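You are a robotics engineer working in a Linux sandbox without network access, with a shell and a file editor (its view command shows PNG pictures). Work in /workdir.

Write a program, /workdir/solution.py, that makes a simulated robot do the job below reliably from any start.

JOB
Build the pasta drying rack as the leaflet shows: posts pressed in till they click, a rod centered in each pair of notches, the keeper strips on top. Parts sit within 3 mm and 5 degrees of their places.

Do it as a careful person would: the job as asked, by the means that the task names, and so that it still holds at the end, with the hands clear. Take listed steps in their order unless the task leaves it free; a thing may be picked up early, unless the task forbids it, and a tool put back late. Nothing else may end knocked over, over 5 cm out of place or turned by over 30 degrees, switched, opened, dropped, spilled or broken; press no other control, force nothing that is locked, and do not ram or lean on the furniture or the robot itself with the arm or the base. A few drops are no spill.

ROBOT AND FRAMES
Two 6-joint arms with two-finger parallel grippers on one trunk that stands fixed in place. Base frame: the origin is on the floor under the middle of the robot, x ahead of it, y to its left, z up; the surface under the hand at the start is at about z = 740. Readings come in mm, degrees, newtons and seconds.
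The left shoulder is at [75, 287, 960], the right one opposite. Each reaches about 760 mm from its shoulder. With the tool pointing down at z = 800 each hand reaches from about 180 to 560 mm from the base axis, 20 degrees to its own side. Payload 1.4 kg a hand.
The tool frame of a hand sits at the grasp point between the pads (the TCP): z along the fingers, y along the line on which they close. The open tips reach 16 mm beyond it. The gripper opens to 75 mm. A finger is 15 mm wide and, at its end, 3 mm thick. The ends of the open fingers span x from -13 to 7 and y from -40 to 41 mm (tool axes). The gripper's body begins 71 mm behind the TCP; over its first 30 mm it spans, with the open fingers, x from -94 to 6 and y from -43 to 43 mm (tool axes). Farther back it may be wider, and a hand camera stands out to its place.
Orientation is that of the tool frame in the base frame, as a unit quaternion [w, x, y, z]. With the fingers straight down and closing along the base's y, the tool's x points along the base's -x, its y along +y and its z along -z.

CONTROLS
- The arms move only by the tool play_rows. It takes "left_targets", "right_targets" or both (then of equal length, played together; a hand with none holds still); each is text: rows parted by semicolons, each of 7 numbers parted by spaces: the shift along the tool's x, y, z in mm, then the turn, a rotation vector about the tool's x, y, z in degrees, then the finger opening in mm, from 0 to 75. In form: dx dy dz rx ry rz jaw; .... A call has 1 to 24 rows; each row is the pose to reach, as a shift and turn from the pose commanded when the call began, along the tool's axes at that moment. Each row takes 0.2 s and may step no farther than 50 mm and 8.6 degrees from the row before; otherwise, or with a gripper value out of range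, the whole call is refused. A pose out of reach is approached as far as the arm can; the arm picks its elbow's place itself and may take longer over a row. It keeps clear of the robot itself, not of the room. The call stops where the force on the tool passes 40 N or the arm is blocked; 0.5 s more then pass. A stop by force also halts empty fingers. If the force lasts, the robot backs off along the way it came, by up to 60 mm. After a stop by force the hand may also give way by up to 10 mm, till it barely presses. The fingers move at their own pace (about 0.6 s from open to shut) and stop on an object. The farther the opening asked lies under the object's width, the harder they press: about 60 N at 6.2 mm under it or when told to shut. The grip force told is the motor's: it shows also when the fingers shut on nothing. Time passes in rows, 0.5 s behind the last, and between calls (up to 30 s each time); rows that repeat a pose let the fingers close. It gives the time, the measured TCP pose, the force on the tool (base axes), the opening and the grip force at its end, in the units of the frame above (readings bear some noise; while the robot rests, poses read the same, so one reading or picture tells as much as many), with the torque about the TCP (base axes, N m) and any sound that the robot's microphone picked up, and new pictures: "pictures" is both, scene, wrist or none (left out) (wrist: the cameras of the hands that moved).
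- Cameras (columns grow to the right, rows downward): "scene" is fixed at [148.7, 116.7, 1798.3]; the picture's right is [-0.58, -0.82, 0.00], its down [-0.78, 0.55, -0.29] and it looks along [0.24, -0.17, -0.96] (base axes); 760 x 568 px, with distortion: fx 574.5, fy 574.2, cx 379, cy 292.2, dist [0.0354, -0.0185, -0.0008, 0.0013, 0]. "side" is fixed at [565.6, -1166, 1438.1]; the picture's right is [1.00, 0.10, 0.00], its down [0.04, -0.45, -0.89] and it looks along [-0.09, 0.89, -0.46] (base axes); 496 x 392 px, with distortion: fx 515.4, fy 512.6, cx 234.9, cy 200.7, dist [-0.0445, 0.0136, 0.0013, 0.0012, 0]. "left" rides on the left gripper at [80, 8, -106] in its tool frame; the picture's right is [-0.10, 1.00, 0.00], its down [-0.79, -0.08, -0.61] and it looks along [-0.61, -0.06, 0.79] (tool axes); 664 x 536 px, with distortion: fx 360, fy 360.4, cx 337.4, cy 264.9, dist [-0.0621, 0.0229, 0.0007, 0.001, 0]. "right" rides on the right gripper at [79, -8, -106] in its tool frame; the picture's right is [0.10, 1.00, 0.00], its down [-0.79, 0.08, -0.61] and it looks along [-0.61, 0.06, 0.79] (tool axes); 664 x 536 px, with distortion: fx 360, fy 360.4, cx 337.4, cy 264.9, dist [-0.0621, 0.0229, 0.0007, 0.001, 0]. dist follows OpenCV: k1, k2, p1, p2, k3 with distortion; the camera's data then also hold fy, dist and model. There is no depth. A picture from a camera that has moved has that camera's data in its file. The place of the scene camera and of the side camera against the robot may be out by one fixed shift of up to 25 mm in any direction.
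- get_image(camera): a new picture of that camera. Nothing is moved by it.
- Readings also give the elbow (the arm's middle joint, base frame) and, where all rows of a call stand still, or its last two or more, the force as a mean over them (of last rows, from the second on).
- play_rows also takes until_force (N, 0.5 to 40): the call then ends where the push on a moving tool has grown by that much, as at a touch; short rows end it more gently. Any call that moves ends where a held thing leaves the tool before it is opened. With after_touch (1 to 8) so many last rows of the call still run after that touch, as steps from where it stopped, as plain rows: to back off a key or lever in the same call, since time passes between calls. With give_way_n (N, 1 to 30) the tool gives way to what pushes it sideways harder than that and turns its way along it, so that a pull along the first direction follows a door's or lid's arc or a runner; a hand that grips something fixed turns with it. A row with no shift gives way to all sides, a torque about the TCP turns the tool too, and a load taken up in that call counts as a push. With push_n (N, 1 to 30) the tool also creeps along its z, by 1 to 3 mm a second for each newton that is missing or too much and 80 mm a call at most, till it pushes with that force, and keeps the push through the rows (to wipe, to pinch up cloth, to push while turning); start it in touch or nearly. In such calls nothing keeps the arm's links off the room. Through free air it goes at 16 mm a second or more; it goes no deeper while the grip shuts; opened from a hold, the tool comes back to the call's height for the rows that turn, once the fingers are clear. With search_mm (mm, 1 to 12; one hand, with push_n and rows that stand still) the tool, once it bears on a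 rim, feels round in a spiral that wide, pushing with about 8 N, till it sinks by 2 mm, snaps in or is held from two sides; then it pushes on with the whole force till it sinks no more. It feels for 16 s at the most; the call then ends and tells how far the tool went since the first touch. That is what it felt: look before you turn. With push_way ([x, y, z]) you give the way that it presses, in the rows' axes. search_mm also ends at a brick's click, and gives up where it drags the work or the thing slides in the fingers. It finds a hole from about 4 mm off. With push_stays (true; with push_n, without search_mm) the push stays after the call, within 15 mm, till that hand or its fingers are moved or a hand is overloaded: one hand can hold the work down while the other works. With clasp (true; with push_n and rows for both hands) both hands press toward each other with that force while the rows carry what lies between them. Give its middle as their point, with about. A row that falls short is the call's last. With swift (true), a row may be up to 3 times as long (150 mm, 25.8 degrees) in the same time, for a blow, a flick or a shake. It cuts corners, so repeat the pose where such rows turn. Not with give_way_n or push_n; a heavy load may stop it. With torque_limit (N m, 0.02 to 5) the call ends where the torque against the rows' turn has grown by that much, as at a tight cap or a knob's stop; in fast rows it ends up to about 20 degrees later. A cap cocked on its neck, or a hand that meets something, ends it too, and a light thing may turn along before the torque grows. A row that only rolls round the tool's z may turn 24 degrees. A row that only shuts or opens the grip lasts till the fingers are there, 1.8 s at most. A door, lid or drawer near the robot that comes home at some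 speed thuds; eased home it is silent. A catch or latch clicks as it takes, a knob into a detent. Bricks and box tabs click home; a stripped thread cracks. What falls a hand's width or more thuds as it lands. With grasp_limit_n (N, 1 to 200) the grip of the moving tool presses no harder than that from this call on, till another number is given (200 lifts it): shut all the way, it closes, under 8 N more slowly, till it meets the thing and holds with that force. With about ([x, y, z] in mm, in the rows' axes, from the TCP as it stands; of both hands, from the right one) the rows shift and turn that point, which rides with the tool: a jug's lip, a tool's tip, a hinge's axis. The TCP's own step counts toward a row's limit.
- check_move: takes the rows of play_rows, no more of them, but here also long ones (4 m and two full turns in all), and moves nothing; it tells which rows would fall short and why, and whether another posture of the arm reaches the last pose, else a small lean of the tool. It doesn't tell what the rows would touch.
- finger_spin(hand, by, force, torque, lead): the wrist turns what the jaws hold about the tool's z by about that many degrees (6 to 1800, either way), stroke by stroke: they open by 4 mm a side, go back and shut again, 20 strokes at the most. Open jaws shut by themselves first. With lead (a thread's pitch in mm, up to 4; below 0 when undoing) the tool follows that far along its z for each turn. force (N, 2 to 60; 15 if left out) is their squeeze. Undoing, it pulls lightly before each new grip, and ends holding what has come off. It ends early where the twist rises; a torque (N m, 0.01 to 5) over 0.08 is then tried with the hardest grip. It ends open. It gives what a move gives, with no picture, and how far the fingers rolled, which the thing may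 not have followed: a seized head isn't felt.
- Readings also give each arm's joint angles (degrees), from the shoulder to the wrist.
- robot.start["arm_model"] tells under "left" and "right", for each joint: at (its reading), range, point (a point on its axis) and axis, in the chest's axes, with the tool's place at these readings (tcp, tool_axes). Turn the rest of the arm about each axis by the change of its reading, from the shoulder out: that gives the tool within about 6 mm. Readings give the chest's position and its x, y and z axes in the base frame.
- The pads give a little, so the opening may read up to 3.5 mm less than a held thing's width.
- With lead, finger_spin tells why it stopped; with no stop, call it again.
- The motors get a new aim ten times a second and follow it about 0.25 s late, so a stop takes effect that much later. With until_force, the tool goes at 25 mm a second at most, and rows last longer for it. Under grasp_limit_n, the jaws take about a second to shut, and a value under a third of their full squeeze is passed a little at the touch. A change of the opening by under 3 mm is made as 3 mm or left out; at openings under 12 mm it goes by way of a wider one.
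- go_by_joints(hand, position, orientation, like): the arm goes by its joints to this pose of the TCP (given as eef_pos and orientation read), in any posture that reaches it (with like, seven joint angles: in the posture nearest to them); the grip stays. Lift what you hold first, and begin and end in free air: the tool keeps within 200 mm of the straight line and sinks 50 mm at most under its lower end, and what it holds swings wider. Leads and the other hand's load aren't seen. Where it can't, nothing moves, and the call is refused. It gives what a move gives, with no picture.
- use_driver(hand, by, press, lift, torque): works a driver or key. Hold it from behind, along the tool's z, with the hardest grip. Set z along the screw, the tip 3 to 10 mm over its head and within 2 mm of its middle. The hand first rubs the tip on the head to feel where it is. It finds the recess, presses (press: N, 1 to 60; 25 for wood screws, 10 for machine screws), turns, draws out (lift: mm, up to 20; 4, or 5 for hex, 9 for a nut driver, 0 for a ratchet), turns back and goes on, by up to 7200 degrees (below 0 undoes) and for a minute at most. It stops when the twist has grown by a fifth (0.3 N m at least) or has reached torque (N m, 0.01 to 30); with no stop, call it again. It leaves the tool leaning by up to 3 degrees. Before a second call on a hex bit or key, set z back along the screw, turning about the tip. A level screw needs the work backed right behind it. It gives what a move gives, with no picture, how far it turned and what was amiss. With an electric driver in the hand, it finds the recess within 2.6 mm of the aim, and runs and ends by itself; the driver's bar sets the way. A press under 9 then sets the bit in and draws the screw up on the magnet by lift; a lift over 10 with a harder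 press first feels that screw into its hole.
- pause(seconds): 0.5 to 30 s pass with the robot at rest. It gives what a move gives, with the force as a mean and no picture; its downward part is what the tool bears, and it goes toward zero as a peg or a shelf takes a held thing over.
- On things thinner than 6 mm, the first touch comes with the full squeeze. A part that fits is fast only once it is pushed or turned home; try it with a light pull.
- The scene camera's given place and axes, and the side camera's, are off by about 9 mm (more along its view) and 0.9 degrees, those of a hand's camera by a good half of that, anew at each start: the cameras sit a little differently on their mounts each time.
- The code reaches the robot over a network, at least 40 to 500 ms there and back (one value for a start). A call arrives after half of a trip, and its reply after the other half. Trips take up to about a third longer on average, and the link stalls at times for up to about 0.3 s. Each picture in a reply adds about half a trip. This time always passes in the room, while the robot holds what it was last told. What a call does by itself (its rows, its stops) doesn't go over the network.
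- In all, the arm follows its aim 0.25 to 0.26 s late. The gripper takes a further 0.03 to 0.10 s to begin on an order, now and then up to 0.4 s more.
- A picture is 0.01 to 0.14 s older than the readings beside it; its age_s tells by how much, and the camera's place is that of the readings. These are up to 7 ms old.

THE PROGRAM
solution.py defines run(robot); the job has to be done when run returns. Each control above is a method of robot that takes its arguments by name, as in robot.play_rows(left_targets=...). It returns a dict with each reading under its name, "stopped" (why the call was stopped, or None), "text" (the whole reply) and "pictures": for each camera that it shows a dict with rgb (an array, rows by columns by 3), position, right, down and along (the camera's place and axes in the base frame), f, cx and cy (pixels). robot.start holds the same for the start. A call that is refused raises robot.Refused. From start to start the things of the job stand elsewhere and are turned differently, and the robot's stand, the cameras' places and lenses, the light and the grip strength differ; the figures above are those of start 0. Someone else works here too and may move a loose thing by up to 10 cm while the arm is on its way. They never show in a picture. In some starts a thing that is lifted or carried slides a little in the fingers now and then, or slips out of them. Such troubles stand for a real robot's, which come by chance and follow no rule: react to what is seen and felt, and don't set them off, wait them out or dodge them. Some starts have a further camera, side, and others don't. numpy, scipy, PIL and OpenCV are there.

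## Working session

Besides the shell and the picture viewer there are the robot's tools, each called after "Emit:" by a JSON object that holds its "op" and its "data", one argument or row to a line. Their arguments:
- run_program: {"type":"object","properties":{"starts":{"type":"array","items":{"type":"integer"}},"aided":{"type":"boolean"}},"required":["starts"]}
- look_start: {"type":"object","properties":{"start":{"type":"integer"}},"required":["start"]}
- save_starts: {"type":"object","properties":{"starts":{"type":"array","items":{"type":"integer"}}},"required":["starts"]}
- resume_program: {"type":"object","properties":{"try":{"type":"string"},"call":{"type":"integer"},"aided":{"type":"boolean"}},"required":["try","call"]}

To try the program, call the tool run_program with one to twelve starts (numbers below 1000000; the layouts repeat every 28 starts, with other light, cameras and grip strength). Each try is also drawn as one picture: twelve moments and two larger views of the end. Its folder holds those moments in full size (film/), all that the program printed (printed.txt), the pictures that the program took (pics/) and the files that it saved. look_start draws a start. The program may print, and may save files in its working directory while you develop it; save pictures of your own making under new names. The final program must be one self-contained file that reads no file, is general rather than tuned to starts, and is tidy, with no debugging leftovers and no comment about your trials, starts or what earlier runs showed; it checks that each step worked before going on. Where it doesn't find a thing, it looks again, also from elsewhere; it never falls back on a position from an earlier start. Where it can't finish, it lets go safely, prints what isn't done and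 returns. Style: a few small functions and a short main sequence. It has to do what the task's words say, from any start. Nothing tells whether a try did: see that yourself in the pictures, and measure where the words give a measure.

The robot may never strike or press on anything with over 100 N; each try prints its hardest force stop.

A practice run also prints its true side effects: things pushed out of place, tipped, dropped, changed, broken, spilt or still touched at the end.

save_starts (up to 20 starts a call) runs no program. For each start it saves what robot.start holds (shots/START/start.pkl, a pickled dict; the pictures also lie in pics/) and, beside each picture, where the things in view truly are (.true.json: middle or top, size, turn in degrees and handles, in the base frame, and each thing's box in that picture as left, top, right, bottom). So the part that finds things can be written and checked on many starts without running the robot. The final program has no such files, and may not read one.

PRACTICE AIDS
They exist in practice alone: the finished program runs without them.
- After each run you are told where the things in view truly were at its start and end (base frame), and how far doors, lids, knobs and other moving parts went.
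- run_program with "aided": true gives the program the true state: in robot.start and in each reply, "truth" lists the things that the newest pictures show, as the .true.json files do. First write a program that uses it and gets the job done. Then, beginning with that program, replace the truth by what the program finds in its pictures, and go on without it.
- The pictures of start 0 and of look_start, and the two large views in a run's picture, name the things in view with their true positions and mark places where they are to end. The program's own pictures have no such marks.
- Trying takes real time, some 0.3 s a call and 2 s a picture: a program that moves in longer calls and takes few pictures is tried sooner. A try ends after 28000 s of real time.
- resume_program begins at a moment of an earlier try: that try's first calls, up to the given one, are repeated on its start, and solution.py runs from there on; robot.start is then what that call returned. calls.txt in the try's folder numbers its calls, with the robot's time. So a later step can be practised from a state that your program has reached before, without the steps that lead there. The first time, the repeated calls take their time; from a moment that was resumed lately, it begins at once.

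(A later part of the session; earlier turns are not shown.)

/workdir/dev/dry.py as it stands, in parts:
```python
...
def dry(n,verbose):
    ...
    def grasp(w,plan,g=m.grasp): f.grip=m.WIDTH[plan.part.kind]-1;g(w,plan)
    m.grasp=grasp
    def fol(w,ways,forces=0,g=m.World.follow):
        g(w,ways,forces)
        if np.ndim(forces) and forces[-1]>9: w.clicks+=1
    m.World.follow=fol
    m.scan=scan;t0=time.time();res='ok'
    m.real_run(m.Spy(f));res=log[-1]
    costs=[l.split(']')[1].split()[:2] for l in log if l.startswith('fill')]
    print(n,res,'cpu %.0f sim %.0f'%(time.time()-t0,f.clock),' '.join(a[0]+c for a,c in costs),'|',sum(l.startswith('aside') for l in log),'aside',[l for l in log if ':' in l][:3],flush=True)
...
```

```bash
cd /workdir/dev; sed -i "s/l.startswith('fill')/l.startswith('fill ')/" dry.py; export OMP_NUM_THREADS=1 OPENBLAS_NUM_THREADS=1; cp /tmp/dry_sol.py /tmp/keep_sol.py; (nohup nice python dry.py 11 1 18 10 16 17 19 20 21 22 23 24 25 26 27 > /tmp/dry.txt 2>&1 &)
```

```text
(no output)
```

Emit:
{"op": "run_program", "data": {
  "starts": [7,8,28,29,30,31,32,33,34,37],
  "aided": true
}}

```text
start 7: the program ran to its end; ended at 1314 s after 899 calls; force stops 0; side effects: none; picture: runs/014_start7/film.png
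truly, at the start (base frame, mm): pasta rack base middle [506.0, 119.0, 753.0], turned 107.0 degrees; notched rail middle [338.0, 90.0, 751.0], turned -88.0 degrees; keeper strip middle [463.0, -125.0, 746.0], turned 0.0 degrees; notched rail middle [289.0, 130.0, 751.0], turned -90.0 degrees; keeper strip middle [463.0, -185.0, 746.0], turned -4.0 degrees; drying rod middle [289.0, 479.0, 758.0], turned -93.0 degrees; drying rod middle [324.0, 477.0, 758.0], turned -93.0 degrees; drying rod middle [359.0, 475.0, 758.0], turned -93.0 degrees; drying rod middle [394.0, 473.0, 758.0], turned -93.0 degrees; drying rod middle [426.0, 471.0, 758.0], turned -93.0 degrees; drying rod middle [463.0, 469.0, 758.0], turned -93.0 degrees; drying rod middle [498.0, 467.0, 758.0], turned -93.0 degrees; drying rod middle [531.0, 465.0, 758.0], turned -93.0 degrees; drying rod middle [568.0, 463.0, 758.0], turned -93.0 degrees; rack post middle [387.0, -291.0, 872.0], turned -99.0 degrees; rack post middle [456.0, -302.0, 872.0], turned -99.0 degrees
truly, at the end (base frame, mm): pasta rack base middle [350.0, 118.0, 753.0], turned 92.0 degrees; notched rail middle [288.0, 116.0, 968.0], turned -88.0 degrees; keeper strip middle [288.0, 116.0, 985.0], turned 92.0 degrees; notched rail middle [411.0, 119.0, 968.0], turned -89.0 degrees; keeper strip middle [411.0, 119.0, 985.0], turned 92.0 degrees; drying rod middle [349.0, 149.0, 973.0], turned -178.0 degrees; drying rod middle [350.0, 85.0, 973.0], turned -178.0 degrees; drying rod middle [352.0, -11.0, 972.0], turned -178.0 degrees; drying rod middle [351.0, 21.0, 972.0], turned -178.0 degrees; drying rod middle [351.0, 53.0, 972.0], turned -178.0 degrees; drying rod middle [349.0, 117.0, 972.0], turned -178.0 degrees; drying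 rod middle [347.0, 181.0, 972.0], turned -179.0 degrees; drying rod middle [348.0, 213.0, 972.0], turned -178.0 degrees; drying rod middle [347.0, 246.0, 972.0], turned -178.0 degrees; rack post middle [416.0, -40.0, 875.0], turned -68.0 degrees; rack post middle [292.0, -44.0, 875.0], turned -87.0 degrees
The rack is built. | troubles 0 real 1910 cpu 136

start 8: the program ran to its end; ended at 1593 s after 789 calls; force stops 0; side effects: none; picture: runs/014_start8/film.png
truly, at the start (base frame, mm): pasta rack base middle [457.0, 60.0, 753.0], turned 80.0 degrees; notched rail middle [295.0, 53.0, 751.0], turned -88.0 degrees; keeper strip middle [424.0, -184.0, 746.0], turned 3.0 degrees; notched rail middle [236.0, 57.0, 751.0], turned -88.0 degrees; keeper strip middle [405.0, -237.0, 746.0], turned -1.0 degrees; drying rod middle [244.0, 370.0, 758.0], turned -84.0 degrees; drying rod middle [279.0, 374.0, 758.0], turned -84.0 degrees; drying rod middle [313.0, 377.0, 758.0], turned -84.0 degrees; drying rod middle [348.0, 381.0, 758.0], turned -84.0 degrees; drying rod middle [381.0, 384.0, 758.0], turned -84.0 degrees; drying rod middle [418.0, 388.0, 758.0], turned -84.0 degrees; drying rod middle [453.0, 392.0, 758.0], turned -84.0 degrees; drying rod middle [485.0, 395.0, 758.0], turned -84.0 degrees; drying rod middle [522.0, 399.0, 758.0], turned -84.0 degrees; rack post middle [365.0, -313.0, 872.0], turned -110.0 degrees; rack post middle [431.0, -337.0, 872.0], turned -110.0 degrees
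truly, at the end (base frame, mm): pasta rack base middle [356.0, 61.0, 753.0], turned 90.0 degrees; notched rail middle [294.0, 60.0, 968.0], turned -89.0 degrees; keeper strip middle [417.0, 61.0, 985.0], turned 91.0 degrees; notched rail middle [417.0, 61.0, 968.0], turned -90.0 degrees; keeper strip middle [293.0, 61.0, 985.0], turned 91.0 degrees; drying rod middle [354.0, 189.0, 972.0], turned -179.0 degrees; drying rod middle [354.0, 157.0, 972.0], turned -179.0 degrees; drying rod middle [357.0, 29.0, 972.0], turned -179.0 degrees; drying rod middle [357.0, -68.0, 972.0], turned -179.0 degrees; drying rod middle [357.0, -35.0, 972.0], turned -179.0 degrees; drying rod middle [357.0, -3.0, 972.0], turned -179.0 degrees; drying rod middle [355.0, 61.0, 972.0], turned -180.0 degrees; drying rod middle [356.0, 92.0, 972.0], turned -179.0 degrees; drying rod middle [355.0, 125.0, 972.0], turned -179.0 degrees; rack post middle [419.0, -99.0, 875.0], turned -80.0 degrees; rack post middle [295.0, -100.0, 875.0], turned -61.0 degrees
The rack is built. | troubles 0 real 2211 cpu 142

start 28: the program ran to its end; ended at 1177 s after 740 calls; force stops 0; side effects: none; picture: runs/014_start28/film.png
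truly, at the start (base frame, mm): pasta rack base middle [441.0, -9.0, 753.0], turned 85.0 degrees; notched rail middle [291.0, -6.0, 751.0], turned -92.0 degrees; keeper strip middle [420.0, -237.0, 746.0], turned 0.0 degrees; notched rail middle [219.0, 5.0, 751.0], turned -89.0 degrees; keeper strip middle [526.0, -304.0, 746.0], turned 2.0 degrees; drying rod middle [288.0, 343.0, 758.0], turned -93.0 degrees; drying rod middle [323.0, 341.0, 758.0], turned -93.0 degrees; drying rod middle [358.0, 339.0, 758.0], turned -93.0 degrees; drying rod middle [393.0, 337.0, 758.0], turned -93.0 degrees; drying rod middle [426.0, 335.0, 758.0], turned -93.0 degrees; drying rod middle [463.0, 333.0, 758.0], turned -93.0 degrees; drying rod middle [498.0, 331.0, 758.0], turned -93.0 degrees; drying rod middle [530.0, 329.0, 758.0], turned -93.0 degrees; drying rod middle [568.0, 327.0, 758.0], turned -93.0 degrees; rack post middle [309.0, -410.0, 872.0], turned -96.0 degrees; rack post middle [378.0, -417.0, 872.0], turned -96.0 degrees
truly, at the end (base frame, mm): pasta rack base middle [352.0, 1.0, 753.0], turned 90.0 degrees; notched rail middle [414.0, 0.0, 968.0], turned -90.0 degrees; keeper strip middle [289.0, 2.0, 985.0], turned 90.0 degrees; notched rail middle [290.0, 1.0, 968.0], turned -90.0 degrees; keeper strip middle [414.0, 1.0, 985.0], turned 90.0 degrees; drying rod middle [351.0, 64.0, 972.0], turned 180.0 degrees; drying rod middle [351.0, -63.0, 972.0], turned 180.0 degrees; drying rod middle [351.0, -127.0, 972.0], turned 180.0 degrees; drying rod middle [352.0, -96.0, 972.0], turned 180.0 degrees; drying rod middle [351.0, -31.0, 972.0], turned 180.0 degrees; drying rod middle [352.0, 1.0, 972.0], turned 180.0 degrees; drying rod middle [352.0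, 33.0, 972.0], turned 180.0 degrees; drying rod middle [352.0, 97.0, 972.0], turned 180.0 degrees; drying rod middle [352.0, 128.0, 972.0], turned 180.0 degrees; rack post middle [413.0, -159.0, 875.0], turned -51.0 degrees; rack post middle [289.0, -159.0, 875.0], turned -39.0 degrees
The rack is built. | troubles 1 real 1726 cpu 139

start 29: the program ran to its end; ended at 2112 s after 829 calls; force stops 0; side effects: none; picture: runs/014_start29/film.png
truly, at the start (base frame, mm): pasta rack base middle [443.0, 60.0, 753.0], turned -89.0 degrees; notched rail middle [315.0, 38.0, 751.0], turned -89.0 degrees; keeper strip middle [399.0, -185.0, 746.0], turned -2.0 degrees; notched rail middle [241.0, 37.0, 751.0], turned -90.0 degrees; keeper strip middle [478.0, -274.0, 746.0], turned -7.0 degrees; drying rod middle [233.0, 422.0, 758.0], turned -85.0 degrees; drying rod middle [268.0, 426.0, 758.0], turned -85.0 degrees; drying rod middle [303.0, 429.0, 758.0], turned -85.0 degrees; drying rod middle [337.0, 432.0, 758.0], turned -85.0 degrees; drying rod middle [370.0, 435.0, 758.0], turned -85.0 degrees; drying rod middle [407.0, 439.0, 758.0], turned -85.0 degrees; drying rod middle [442.0, 442.0, 758.0], turned -85.0 degrees; drying rod middle [474.0, 445.0, 758.0], turned -85.0 degrees; drying rod middle [512.0, 448.0, 758.0], turned -85.0 degrees; rack post middle [266.0, -367.0, 872.0], turned -95.0 degrees; rack post middle [336.0, -373.0, 872.0], turned -95.0 degrees
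truly, at the end (base frame, mm): pasta rack base middle [361.0, 63.0, 753.0], turned -89.0 degrees; notched rail middle [422.0, 64.0, 968.0], turned -89.0 degrees; keeper strip middle [399.0, -185.0, 746.0], turned -2.0 degrees; notched rail middle [299.0, 63.0, 968.0], turned -89.0 degrees; keeper strip middle [478.0, -274.0, 746.0], turned -7.0 degrees; drying rod middle [233.0, 422.0, 758.0], turned -85.0 degrees; drying rod middle [268.0, 426.0, 758.0], turned -85.0 degrees; drying rod middle [303.0, 429.0, 758.0], turned -85.0 degrees; drying rod middle [337.0, 432.0, 758.0], turned -85.0 degrees; drying rod middle [370.0, 435.0, 758.0], turned -85.0 degrees; drying rod middle [407.0, 439.0, 758.0], turned -85.0 degrees; drying rod middle [442.0, 442.0, 758.0], turned -85.0 degrees; drying rod middle [474.0, 445.0, 758.0], turned -85.0 degrees; drying rod middle [512.0, 448.0, 758.0], turned -85.0 degrees; rack post middle [425.0, -96.0, 875.0], turned -59.0 degrees; rack post middle [420.0, 224.0, 875.0], turned 21.0 degrees
Not done: 9 rods to place, 2 strips to place | troubles 55 real 2654 cpu 477

start 30: the program did not end by itself; ended at 11 s after 7 calls; force stops 0; side effects: none; picture: runs/014_start30/film.png
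truly, at the start (base frame, mm): pasta rack base middle [516.0, 125.0, 753.0], turned -83.0 degrees; notched rail middle [366.0, 85.0, 751.0], turned 88.0 degrees; keeper strip middle [466.0, -129.0, 746.0], turned 1.0 degrees; notched rail middle [312.0, 130.0, 751.0], turned -92.0 degrees; keeper strip middle [470.0, -176.0, 746.0], turned -1.0 degrees; drying rod middle [306.0, 511.0, 758.0], turned -98.0 degrees; drying rod middle [341.0, 506.0, 758.0], turned -98.0 degrees; drying rod middle [375.0, 500.0, 758.0], turned -98.0 degrees; drying rod middle [410.0, 495.0, 758.0], turned -98.0 degrees; drying rod middle [442.0, 491.0, 758.0], turned -98.0 degrees; drying rod middle [479.0, 485.0, 758.0], turned -98.0 degrees; drying rod middle [514.0, 480.0, 758.0], turned -98.0 degrees; drying rod middle [546.0, 475.0, 758.0], turned -98.0 degrees; drying rod middle [583.0, 470.0, 758.0], turned -98.0 degrees; rack post middle [352.0, -261.0, 872.0], turned -108.0 degrees; rack post middle [419.0, -282.0, 872.0], turned -108.0 degrees
truly, at the end (base frame, mm): pasta rack base middle [516.0, 125.0, 753.0], turned -83.0 degrees; notched rail middle [366.0, 85.0, 751.0], turned 88.0 degrees; keeper strip middle [466.0, -129.0, 746.0], turned 1.0 degrees; notched rail middle [312.0, 130.0, 751.0], turned -92.0 degrees; keeper strip middle [470.0, -176.0, 746.0], turned -1.0 degrees; drying rod middle [306.0, 511.0, 758.0], turned -98.0 degrees; drying rod middle [341.0, 506.0, 758.0], turned -98.0 degrees; drying rod middle [375.0, 500.0, 758.0], turned -98.0 degrees; drying rod middle [410.0, 495.0, 758.0], turned -98.0 degrees; drying rod middle [442.0, 491.0, 758.0], turned -98.0 degrees; drying rod middle [479.0, 485.0, 758.0], turned -98.0 degrees; drying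 rod middle [514.0, 480.0, 758.0], turned -98.0 degrees; drying rod middle [546.0, 475.0, 758.0], turned -98.0 degrees; drying rod middle [583.0, 470.0, 758.0], turned -98.0 degrees; rack post middle [352.0, -261.0, 872.0], turned -108.0 degrees; rack post middle [419.0, -282.0, 872.0], turned -108.0 degrees

start 31: the program ran to its end; ended at 1126 s after 715 calls; force stops 0; side effects: none; picture: runs/014_start31/film.png
truly, at the start (base frame, mm): pasta rack base middle [543.0, 66.0, 753.0], turned -84.0 degrees; notched rail middle [399.0, 37.0, 751.0], turned -90.0 degrees; keeper strip middle [503.0, -180.0, 746.0], turned 1.0 degrees; notched rail middle [342.0, 84.0, 751.0], turned -92.0 degrees; keeper strip middle [566.0, -272.0, 746.0], turned -3.0 degrees; drying rod middle [340.0, 423.0, 758.0], turned -92.0 degrees; drying rod middle [375.0, 422.0, 758.0], turned -92.0 degrees; drying rod middle [410.0, 421.0, 758.0], turned -92.0 degrees; drying rod middle [445.0, 420.0, 758.0], turned -92.0 degrees; drying rod middle [478.0, 419.0, 758.0], turned -92.0 degrees; drying rod middle [515.0, 418.0, 758.0], turned -92.0 degrees; drying rod middle [550.0, 417.0, 758.0], turned -92.0 degrees; drying rod middle [583.0, 416.0, 758.0], turned -92.0 degrees; drying rod middle [620.0, 415.0, 758.0], turned -92.0 degrees; rack post middle [482.0, -352.0, 872.0], turned -100.0 degrees; rack post middle [551.0, -364.0, 872.0], turned -100.0 degrees
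truly, at the end (base frame, mm): pasta rack base middle [393.0, 67.0, 753.0], turned -89.0 degrees; notched rail middle [331.0, 65.0, 968.0], turned -89.0 degrees; keeper strip middle [331.0, 66.0, 985.0], turned 91.0 degrees; notched rail middle [455.0, 67.0, 968.0], turned -89.0 degrees; keeper strip middle [455.0, 67.0, 985.0], turned 91.0 degrees; drying rod middle [394.0, 2.0, 972.0], turned -179.0 degrees; drying rod middle [396.0, -62.0, 972.0], turned -180.0 degrees; drying rod middle [394.0, -30.0, 972.0], turned -180.0 degrees; drying rod middle [393.0, 34.0, 972.0], turned -179.0 degrees; drying rod middle [393.0, 66.0, 972.0], turned -179.0 degrees; drying rod middle [394.0, 98.0, 972.0], turned -179.0 degrees; drying rod middle [393.0, 130.0, 972.0], turned -179.0 degrees; drying rod middle [393.0, 162.0, 972.0], turned -179.0 degrees; drying rod middle [393.0, 194.0, 973.0], turned -179.0 degrees; rack post middle [330.0, 226.0, 875.0], turned -69.0 degrees; rack post middle [333.0, -94.0, 875.0], turned -69.0 degrees
The rack is built. | troubles 0 real 1681 cpu 136

start 32: the program ran to its end; ended at 1384 s after 786 calls; force stops 0; side effects: none; picture: runs/014_start32/film.png
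truly, at the start (base frame, mm): pasta rack base middle [483.0, 80.0, 753.0], turned -86.0 degrees; notched rail middle [342.0, 61.0, 751.0], turned -93.0 degrees; keeper strip middle [548.0, -179.0, 746.0], turned 0.0 degrees; notched rail middle [277.0, 62.0, 751.0], turned -92.0 degrees; keeper strip middle [438.0, -262.0, 746.0], turned -2.0 degrees; drying rod middle [324.0, 402.0, 758.0], turned -77.0 degrees; drying rod middle [358.0, 410.0, 758.0], turned -77.0 degrees; drying rod middle [392.0, 418.0, 758.0], turned -77.0 degrees; drying rod middle [426.0, 426.0, 758.0], turned -77.0 degrees; drying rod middle [458.0, 434.0, 758.0], turned -77.0 degrees; drying rod middle [495.0, 443.0, 758.0], turned -77.0 degrees; drying rod middle [529.0, 451.0, 758.0], turned -77.0 degrees; drying rod middle [560.0, 458.0, 758.0], turned -77.0 degrees; drying rod middle [597.0, 467.0, 758.0], turned -77.0 degrees; rack post middle [330.0, -338.0, 872.0], turned -95.0 degrees; rack post middle [400.0, -345.0, 872.0], turned -95.0 degrees
truly, at the end (base frame, mm): pasta rack base middle [350.0, 77.0, 753.0], turned -92.0 degrees; notched rail middle [288.0, 79.0, 968.0], turned -92.0 degrees; keeper strip middle [411.0, 74.0, 985.0], turned 88.0 degrees; notched rail middle [411.0, 74.0, 968.0], turned -92.0 degrees; keeper strip middle [288.0, 79.0, 985.0], turned 88.0 degrees; drying rod middle [346.0, -19.0, 972.0], turned 178.0 degrees; drying rod middle [344.0, -52.0, 972.0], turned 178.0 degrees; drying rod middle [347.0, 13.0, 972.0], turned 178.0 degrees; drying rod middle [348.0, 45.0, 972.0], turned 178.0 degrees; drying rod middle [351.0, 76.0, 972.0], turned 177.0 degrees; drying rod middle [351.0, 109.0, 972.0], turned 178.0 degrees; drying rod middle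 [353.0, 140.0, 972.0], turned 177.0 degrees; drying rod middle [354.0, 173.0, 972.0], turned 177.0 degrees; drying rod middle [355.0, 205.0, 973.0], turned 177.0 degrees; rack post middle [405.0, -86.0, 875.0], turned -62.0 degrees; rack post middle [281.0, -81.0, 875.0], turned -64.0 degrees
The rack is built. | troubles 0 real 1926 cpu 131

start 33: the program ran to its end; ended at 1359 s after 722 calls; force stops 0; side effects: none; picture: runs/014_start33/film.png
truly, at the start (base frame, mm): pasta rack base middle [463.0, -3.0, 753.0], turned -85.0 degrees; notched rail middle [291.0, 1.0, 751.0], turned -88.0 degrees; keeper strip middle [400.0, -227.0, 746.0], turned -1.0 degrees; notched rail middle [222.0, 45.0, 751.0], turned -91.0 degrees; keeper strip middle [403.0, -474.0, 746.0], turned -156.0 degrees; drying rod middle [251.0, 361.0, 758.0], turned -96.0 degrees; drying rod middle [285.0, 357.0, 758.0], turned -96.0 degrees; drying rod middle [320.0, 353.0, 758.0], turned -96.0 degrees; drying rod middle [355.0, 349.0, 758.0], turned -96.0 degrees; drying rod middle [387.0, 346.0, 758.0], turned -96.0 degrees; drying rod middle [425.0, 342.0, 758.0], turned -96.0 degrees; drying rod middle [459.0, 338.0, 758.0], turned -96.0 degrees; drying rod middle [492.0, 334.0, 758.0], turned -96.0 degrees; drying rod middle [529.0, 330.0, 758.0], turned -96.0 degrees; rack post middle [290.0, -315.0, 872.0], turned -92.0 degrees; rack post middle [360.0, -318.0, 872.0], turned -92.0 degrees
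truly, at the end (base frame, mm): pasta rack base middle [346.0, 8.0, 753.0], turned -90.0 degrees; notched rail middle [408.0, 7.0, 968.0], turned -90.0 degrees; keeper strip middle [284.0, 8.0, 985.0], turned 90.0 degrees; notched rail middle [285.0, 7.0, 968.0], turned -90.0 degrees; keeper strip middle [408.0, 8.0, 985.0], turned -90.0 degrees; drying rod middle [346.0, 136.0, 972.0], turned -180.0 degrees; drying rod middle [345.0, 71.0, 973.0], turned -180.0 degrees; drying rod middle [347.0, -57.0, 972.0], turned -180.0 degrees; drying rod middle [348.0, -121.0, 972.0], turned -180.0 degrees; drying rod middle [347.0, -88.0, 972.0], turned -180.0 degrees; drying rod middle [346.0, -25.0, 972.0], turned -180.0 degrees; drying rod middle [348.0, 7.0, 972.0], turned -180.0 degrees; drying rod middle [346.0, 39.0, 973.0], turned -180.0 degrees; drying rod middle [346.0, 103.0, 972.0], turned -180.0 degrees; rack post middle [409.0, -152.0, 875.0], turned -70.0 degrees; rack post middle [284.0, 167.0, 875.0], turned -26.0 degrees
The rack is built. | troubles 1 real 1925 cpu 137

start 34: the program ran to its end; ended at 1355 s after 824 calls; force stops 0; side effects: none; picture: runs/014_start34/film.png
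truly, at the start (base frame, mm): pasta rack base middle [433.0, 82.0, 753.0], turned -93.0 degrees; notched rail middle [289.0, 107.0, 751.0], turned -92.0 degrees; keeper strip middle [385.0, -150.0, 746.0], turned 2.0 degrees; notched rail middle [231.0, 82.0, 751.0], turned -94.0 degrees; keeper strip middle [476.0, -201.0, 746.0], turned 2.0 degrees; drying rod middle [291.0, 416.0, 758.0], turned -82.0 degrees; drying rod middle [326.0, 421.0, 758.0], turned -82.0 degrees; drying rod middle [360.0, 426.0, 758.0], turned -82.0 degrees; drying rod middle [395.0, 431.0, 758.0], turned -82.0 degrees; drying rod middle [427.0, 435.0, 758.0], turned -82.0 degrees; drying rod middle [464.0, 441.0, 758.0], turned -82.0 degrees; drying rod middle [499.0, 446.0, 758.0], turned -82.0 degrees; drying rod middle [531.0, 450.0, 758.0], turned -82.0 degrees; drying rod middle [568.0, 456.0, 758.0], turned -82.0 degrees; rack post middle [341.0, -339.0, 872.0], turned -98.0 degrees; rack post middle [410.0, -349.0, 872.0], turned -98.0 degrees
truly, at the end (base frame, mm): pasta rack base middle [352.0, 91.0, 753.0], turned -88.0 degrees; notched rail middle [413.0, 93.0, 968.0], turned -88.0 degrees; keeper strip middle [290.0, 89.0, 985.0], turned 92.0 degrees; notched rail middle [290.0, 89.0, 968.0], turned -88.0 degrees; keeper strip middle [414.0, 94.0, 985.0], turned 92.0 degrees; drying rod middle [353.0, 91.0, 972.0], turned -178.0 degrees; drying rod middle [354.0, -5.0, 972.0], turned -178.0 degrees; drying rod middle [357.0, -37.0, 972.0], turned -178.0 degrees; drying rod middle [354.0, 27.0, 972.0], turned -178.0 degrees; drying rod middle [352.0, 59.0, 972.0], turned -178.0 degrees; drying rod middle [351.0, 123.0, 972.0], turned -178.0 degrees; drying rod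 middle [349.0, 155.0, 972.0], turned -178.0 degrees; drying rod middle [349.0, 187.0, 972.0], turned -178.0 degrees; drying rod middle [348.0, 219.0, 972.0], turned -178.0 degrees; rack post middle [420.0, -66.0, 875.0], turned -58.0 degrees; rack post middle [296.0, -71.0, 875.0], turned -50.0 degrees
The rack is built. | troubles 2 real 1963 cpu 147

start 37: the program ran to its end; ended at 1185 s after 795 calls; force stops 0; side effects: none; picture: runs/014_start37/film.png
truly, at the start (base frame, mm): pasta rack base middle [434.0, 105.0, 753.0], turned -99.0 degrees; notched rail middle [292.0, 150.0, 751.0], turned -90.0 degrees; keeper strip middle [432.0, -132.0, 746.0], turned 0.0 degrees; notched rail middle [233.0, 159.0, 751.0], turned -96.0 degrees; keeper strip middle [408.0, -170.0, 746.0], turned 0.0 degrees; drying rod middle [287.0, 475.0, 758.0], turned -96.0 degrees; drying rod middle [322.0, 471.0, 758.0], turned -96.0 degrees; drying rod middle [357.0, 467.0, 758.0], turned -96.0 degrees; drying rod middle [392.0, 463.0, 758.0], turned -96.0 degrees; drying rod middle [424.0, 460.0, 758.0], turned -96.0 degrees; drying rod middle [461.0, 456.0, 758.0], turned -96.0 degrees; drying rod middle [496.0, 452.0, 758.0], turned -96.0 degrees; drying rod middle [528.0, 448.0, 758.0], turned -96.0 degrees; drying rod middle [565.0, 444.0, 758.0], turned -96.0 degrees; rack post middle [424.0, -332.0, 872.0], turned -71.0 degrees; rack post middle [490.0, -308.0, 872.0], turned -71.0 degrees
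truly, at the end (base frame, mm): pasta rack base middle [356.0, 113.0, 753.0], turned -89.0 degrees; notched rail middle [418.0, 114.0, 968.0], turned -89.0 degrees; keeper strip middle [294.0, 111.0, 985.0], turned 92.0 degrees; notched rail middle [294.0, 111.0, 968.0], turned -89.0 degrees; keeper strip middle [418.0, 114.0, 985.0], turned -89.0 degrees; drying rod middle [353.0, 240.0, 972.0], turned -179.0 degrees; drying rod middle [355.0, 144.0, 973.0], turned -179.0 degrees; drying rod middle [358.0, 48.0, 972.0], turned -179.0 degrees; drying rod middle [359.0, -16.0, 972.0], turned -179.0 degrees; drying rod middle [358.0, 16.0, 972.0], turned -179.0 degrees; drying rod middle [356.0, 80.0, 973.0], turned -179.0 degrees; drying rod middle [355.0, 112.0, 973.0], turned -179.0 degrees; drying rod middle [354.0, 176.0, 972.0], turned -179.0 degrees; drying rod middle [354.0, 208.0, 972.0], turned -179.0 degrees; rack post middle [298.0, -49.0, 875.0], turned -24.0 degrees; rack post middle [422.0, -46.0, 875.0], turned -38.0 degrees
The rack is built. | troubles 0 real 1772 cpu 141
```

```bash
cd /workdir; ls -la runs/014_start30; cat runs/014_start30/calls.txt runs/014_start30/printed.txt | tail; tail -5 runs/014_start30/dev.txt; free -m; nproc; cat /tmp/dry.txt | cut -c1-330; echo; for s in 28 33 34; do grep ': ' runs/014_start$s/dev.txt; done; grep -v '\]    ' runs/014_start29/dev.txt | grep -A40 -m1 'fill rail .* 62' | cut -c1-180 | tail -32
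```

```text
total 1012
drwxr-xr-x  4 agent agent   4096 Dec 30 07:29 .
drwxr-xr-x 26 agent agent   4096 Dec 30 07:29 ..
-rw-r--r--  1 agent agent    134 Jan  1  1970 calls.txt
-rw-r--r--  1 agent agent      0 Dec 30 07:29 dev.txt
drwxr-xr-x  2 agent agent   4096 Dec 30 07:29 film
-rw-r--r--  1 agent agent 928085 Jan  1  1970 film.png
drwxr-xr-x  2 agent agent   4096 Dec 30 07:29 pics
-rw-r--r--  1 agent agent      0 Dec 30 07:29 printed.txt
-rw-r--r--  1 agent agent  83933 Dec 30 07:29 solution.py
1 0.9 s go_by_joints
2 2.3 s play_rows
3 3.2 s go_by_joints
4 4.4 s play_rows
5 7.7 s play_rows
6 10.6 s play_rows
7 10.7 s get_image
               total        used        free      shared  buff/cache   available
Mem:            3984         296        3769          13          84        3688
Swap:              0           0           0
2
11 Not done: 1 rails to place, 9 rods to place, 2 strips to place cpu 22 sim 498 r1.9 l3.9 r1.0 r4.7 r4.9 | 1 aside ['fill: no way to bring a rail to its place', 'fill: no way to bring a rail to its place', 'fill: no way to bring a rail to its place']
1 The rack is built. cpu 43 sim 946 r1.2 r5.1 r1.1 r3.7 l2.5 r20.5 l1.1 l1.2 l1.2 l1.3 l1.5 l1.6 l1.7 l1.9 l2.4 r2.6 r19.9 | 2 aside ['fill: no way to bring a rail to its place', 'fill: no way to bring a rail to its place', 'fill: no way to bring a rail to its place']
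18 Not done: 1 rails to place, 9 rods to place, 2 strips to place cpu 80 sim 552 r3.1 l7.8 r1.0 r2.1 r3.5 | 3 aside ['fill: no way to bring a rail to its place', 'fill: no way to bring a rail to its place', 'fill: no way to bring a rail to its place']
10 Not done: 1 rails to place, 9 rods to place, 2 strips to place cpu 35 sim 384 r2.1 l2.9 r1.1 r5.5 l4.5 | 0 aside ['fill: no way to bring a rail to its place', 'fill: no way to bring a rail to its place', 'fill: no way to bring a rail to its place']
   NOROUTE right ['fill', 'install', 'insert', 'travel'] [ 64.  31.  28.  -9.  24. -16.] body:17(36) rail6:42(13) table:44(145) -> [ 35.  41. -49.  62.  29. -34.] post2:24(120) post5:24(144) body:32(0)
16 The rack is built. cpu 42 sim 897 r1.2 l2.3 r1.0 l2.7 r3.9 r8.6 l1.5 l1.5 l1.6 l1.6 l1.7 l1.7 l1.7 l2.0 l2.2 r7.1 r8.6 | 1 aside []
17 Not done: 1 rails to place, 9 rods to place, 2 strips to place cpu 34 sim 395 r1.0 r2.4 r1.2 r2.0 r1.9 | 0 aside ['fill: no way to bring a rail to its place', 'fill: no way to bring a rail to its place', 'fill: no way to bring a rail to its place']
19 Not done: 1 rails to place, 9 rods to place, 2 strips to place cpu 27 sim 423 r1.4 r4.2 r1.0 r1.7 r3.6 | 0 aside ['fill: no way to bring a rail to its place', 'fill: no way to bring a rail to its place', 'fill: no way to bring a rail to its place']
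20 Not done: 1 rails to place, 9 rods to place, 2 strips to place cpu 20 sim 390 r1.2 r4.9 r1.0 r2.9 l3.1 | 0 aside ['fill: no way to bring a rail to its place', 'fill: no way to bring a rail to its place', 'fill: no way to bring a rail to its place']
21 Not done: 1 rails to place, 9 rods to place, 2 strips to place cpu 25 sim 447 r1.6 r4.7 r1.1 r1.9 r3.6 | 1 aside ['fill: no way to bring a rail to its place', 'fill: no way to bring a rail to its place', 'fill: no way to bring a rail to its place']
22 Not done: 1 rails to place, 9 rods to place, 2 strips to place cpu 26 sim 410 r1.7 l4.4 r1.5 r4.8 l5.1 | 0 aside ['fill: no way to bring a rail to its place', 'fill: no way to bring a rail to its place', 'fill: no way to bring a rail to its place']
23 The rack is built. cpu 44 sim 1001 l2.6 r1.0 l4.5 r1.8 l5.3 l3.5 l1.1 l1.1 l1.2 l1.0 l1.1 l1.2 l1.4 l1.4 l1.5 r5.7 r2.8 | 2 aside []
24 Not done: 1 rails to place, 9 rods to place, 2 strips to place cpu 28 sim 399 r2.0 l2.8 r1.1 r4.4 l3.2 | 0 aside ['fill: no way to bring a rail to its place', 'fill: no way to bring a rail to its place', 'fill: no way to bring a rail to its place']
25 Not done: 1 rails to place, 9 rods to place, 2 strips to place cpu 23 sim 404 r2.0 l4.3 r1.4 r4.5 l4.6 | 0 aside ['fill: no way to bring a rail to its place', 'fill: no way to bring a rail to its place', 'fill: no way to bring a rail to its place']
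   NOROUTE left ['persist', 'press', 'watch', 'travel'] [-12.  32. -31.  65.   7. -14.] body:33(0) post2:36(54) own:49(0) -> [-64.  60. -20.   9.  57.  50.] other:-2(66) own:32(21) body:35(0)
26 Not done: 1 rails to place, 9 rods to place, 2 strips to place cpu 30 sim 479 r1.7 l2.8 r1.0 r3.6 r4.0 | 1 aside ['fill: no way to bring a rail to its place', 'fill: no way to bring a rail to its place', 'fill: no way to bring a rail to its place']
27 Not done: 1 rails to place, 9 rods to place, 2 strips to place cpu 60 sim 400 r1.2 r4.4 r1.0 r2.5 r3.8 | 0 aside ['fill: no way to bring a rail to its place', 'fill: no way to bring a rail to its place', 'fill: no way to bring a rail to its place']

[149 278] bring_base_near: a move ended early: out of reach
[205 433] bring_base_near: a move ended early: out of reach
[690 1143] fill: missed a rod
[753 1234] fill: a strip does not sit right
[371 669]   over [ 0.78 43.9 ] [ 0.09 -0.12  0.1 ]
[372 671]   down 33 [ 0.98 35.64] [4.3 4.8 1.4]
[373 673]   down -1.5 [1.18 0.34] [0.4 0.3 1.7]
[376 673]   confirm rail ('left', 'right', 'scene') [[0, 0], [65, 62], [81, 67]] [513. 478.]
[376 673]   in hand [ 9.36 -0.01  9.81] [ 0.58 -0.   -0.82] 21.4
[381 678]   confirm rail ('left', 'right', 'scene') [[0, 0], [153, 147], [102, 79]] [544. 509.]
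[381 678]   sits rail 0.76 0.36 True
[381 678]   watch left 188 10.3
[384 686]   watch right 40 7.9
[386 689]   sits post 0.38 0.43 True
[386 689]   sits post 0.19 0.58 True
[386 689]   sits post 0.33 0.27 True
[386 689]   sits post 0.31 0.44 True
[386 689]   sits rail 0.81 -0.04 True
[386 689]   sits rail 0.62 0.06 True
[386 689] fill rod [-128.    0.] left 1.7 [-2.46  0.   13.95] [ 0.17  0.   -0.98] t 689.4
[386 689]   watch right 156 4.7
[391 707]   confirm rod ('left', 'scene') [[124, 0], [19, 10]] [522. 454.]
[391 707]   confirm rod ('left', 'scene') [[123, 0], [19, 10]] [522. 453.]
[391 707]   confirm rod ('left', 'scene') [[118, 0], [19, 10]] [523. 454.]
[391 707] fill: a rod is not where it was
[395 717]   sits post 0.4 0.44 True
[395 717]   sits post 0.25 0.59 True
[395 717]   sits post 0.27 0.3 True
[395 717]   sits post 0.31 0.43 True
[395 717]   sits rail 0.77 0.06 True
[395 717]   sits rail 0.65 0.14 True
[395 717] fill rod [-128.    0.] left 1.6 [-2.39  0.    6.58] [ 0.34  0.   -0.94] t 717.2
[395 717]   watch right 56 4.2
[400 734]   confirm rod ('left', 'scene') [[112, 0], [18, 2]] [520. 455.]
[400 734]   confirm rod ('left', 'scene') [[111, 0], [17, 2]] [520. 454.]
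[400 734]   confirm rod ('left', 'scene') [[113, 0], [17, 2]] [520. 455.]
```

```bash
cd /workdir; wc -l src/*.py; ls dev runs | head -100; free -m
```

```text
  120 src/a_geometry.py
  168 src/b_shapes.py
  184 src/c_estimate.py
  171 src/d_views.py
  137 src/e_finding.py
  221 src/f_motion.py
  111 src/g_grasps.py
  134 src/h_looking.py
  188 src/h_skills.py
  199 src/i_building.py
   25 src/z_main.py
 1658 total
dev:
a.py
aid.py
arm006.pkl
base.py
cal0.pkl
cal0.py
calls.py
det.py
dry.py
e1.py
e2.py
e3.py
e4.py
e5.py
e6.py
ed.py
fake.py
ft.py
geo.py
keep.py
keep2.py
lay.py
lib.py
mk.sh
mont.py
mv.py
pl.py
replay.py
rp.py
show.py
t.py
t2.py
vis.py
why.py
wrap.py
x1.py

runs:
003_start10
004_start1
005_start1
006_start1
007_start1
007_start8
008_start8
009_start8
010_start8
011_start8
012_start8
013_start12
013_start7
013_start8
014_start28
014_start29
014_start30
014_start31
014_start32
014_start33
014_start34
014_start37
014_start7
014_start8
               total        used        free      shared  buff/cache   available
Mem:            3984         296        3769          13          84        3687
Swap:              0           0           0
```

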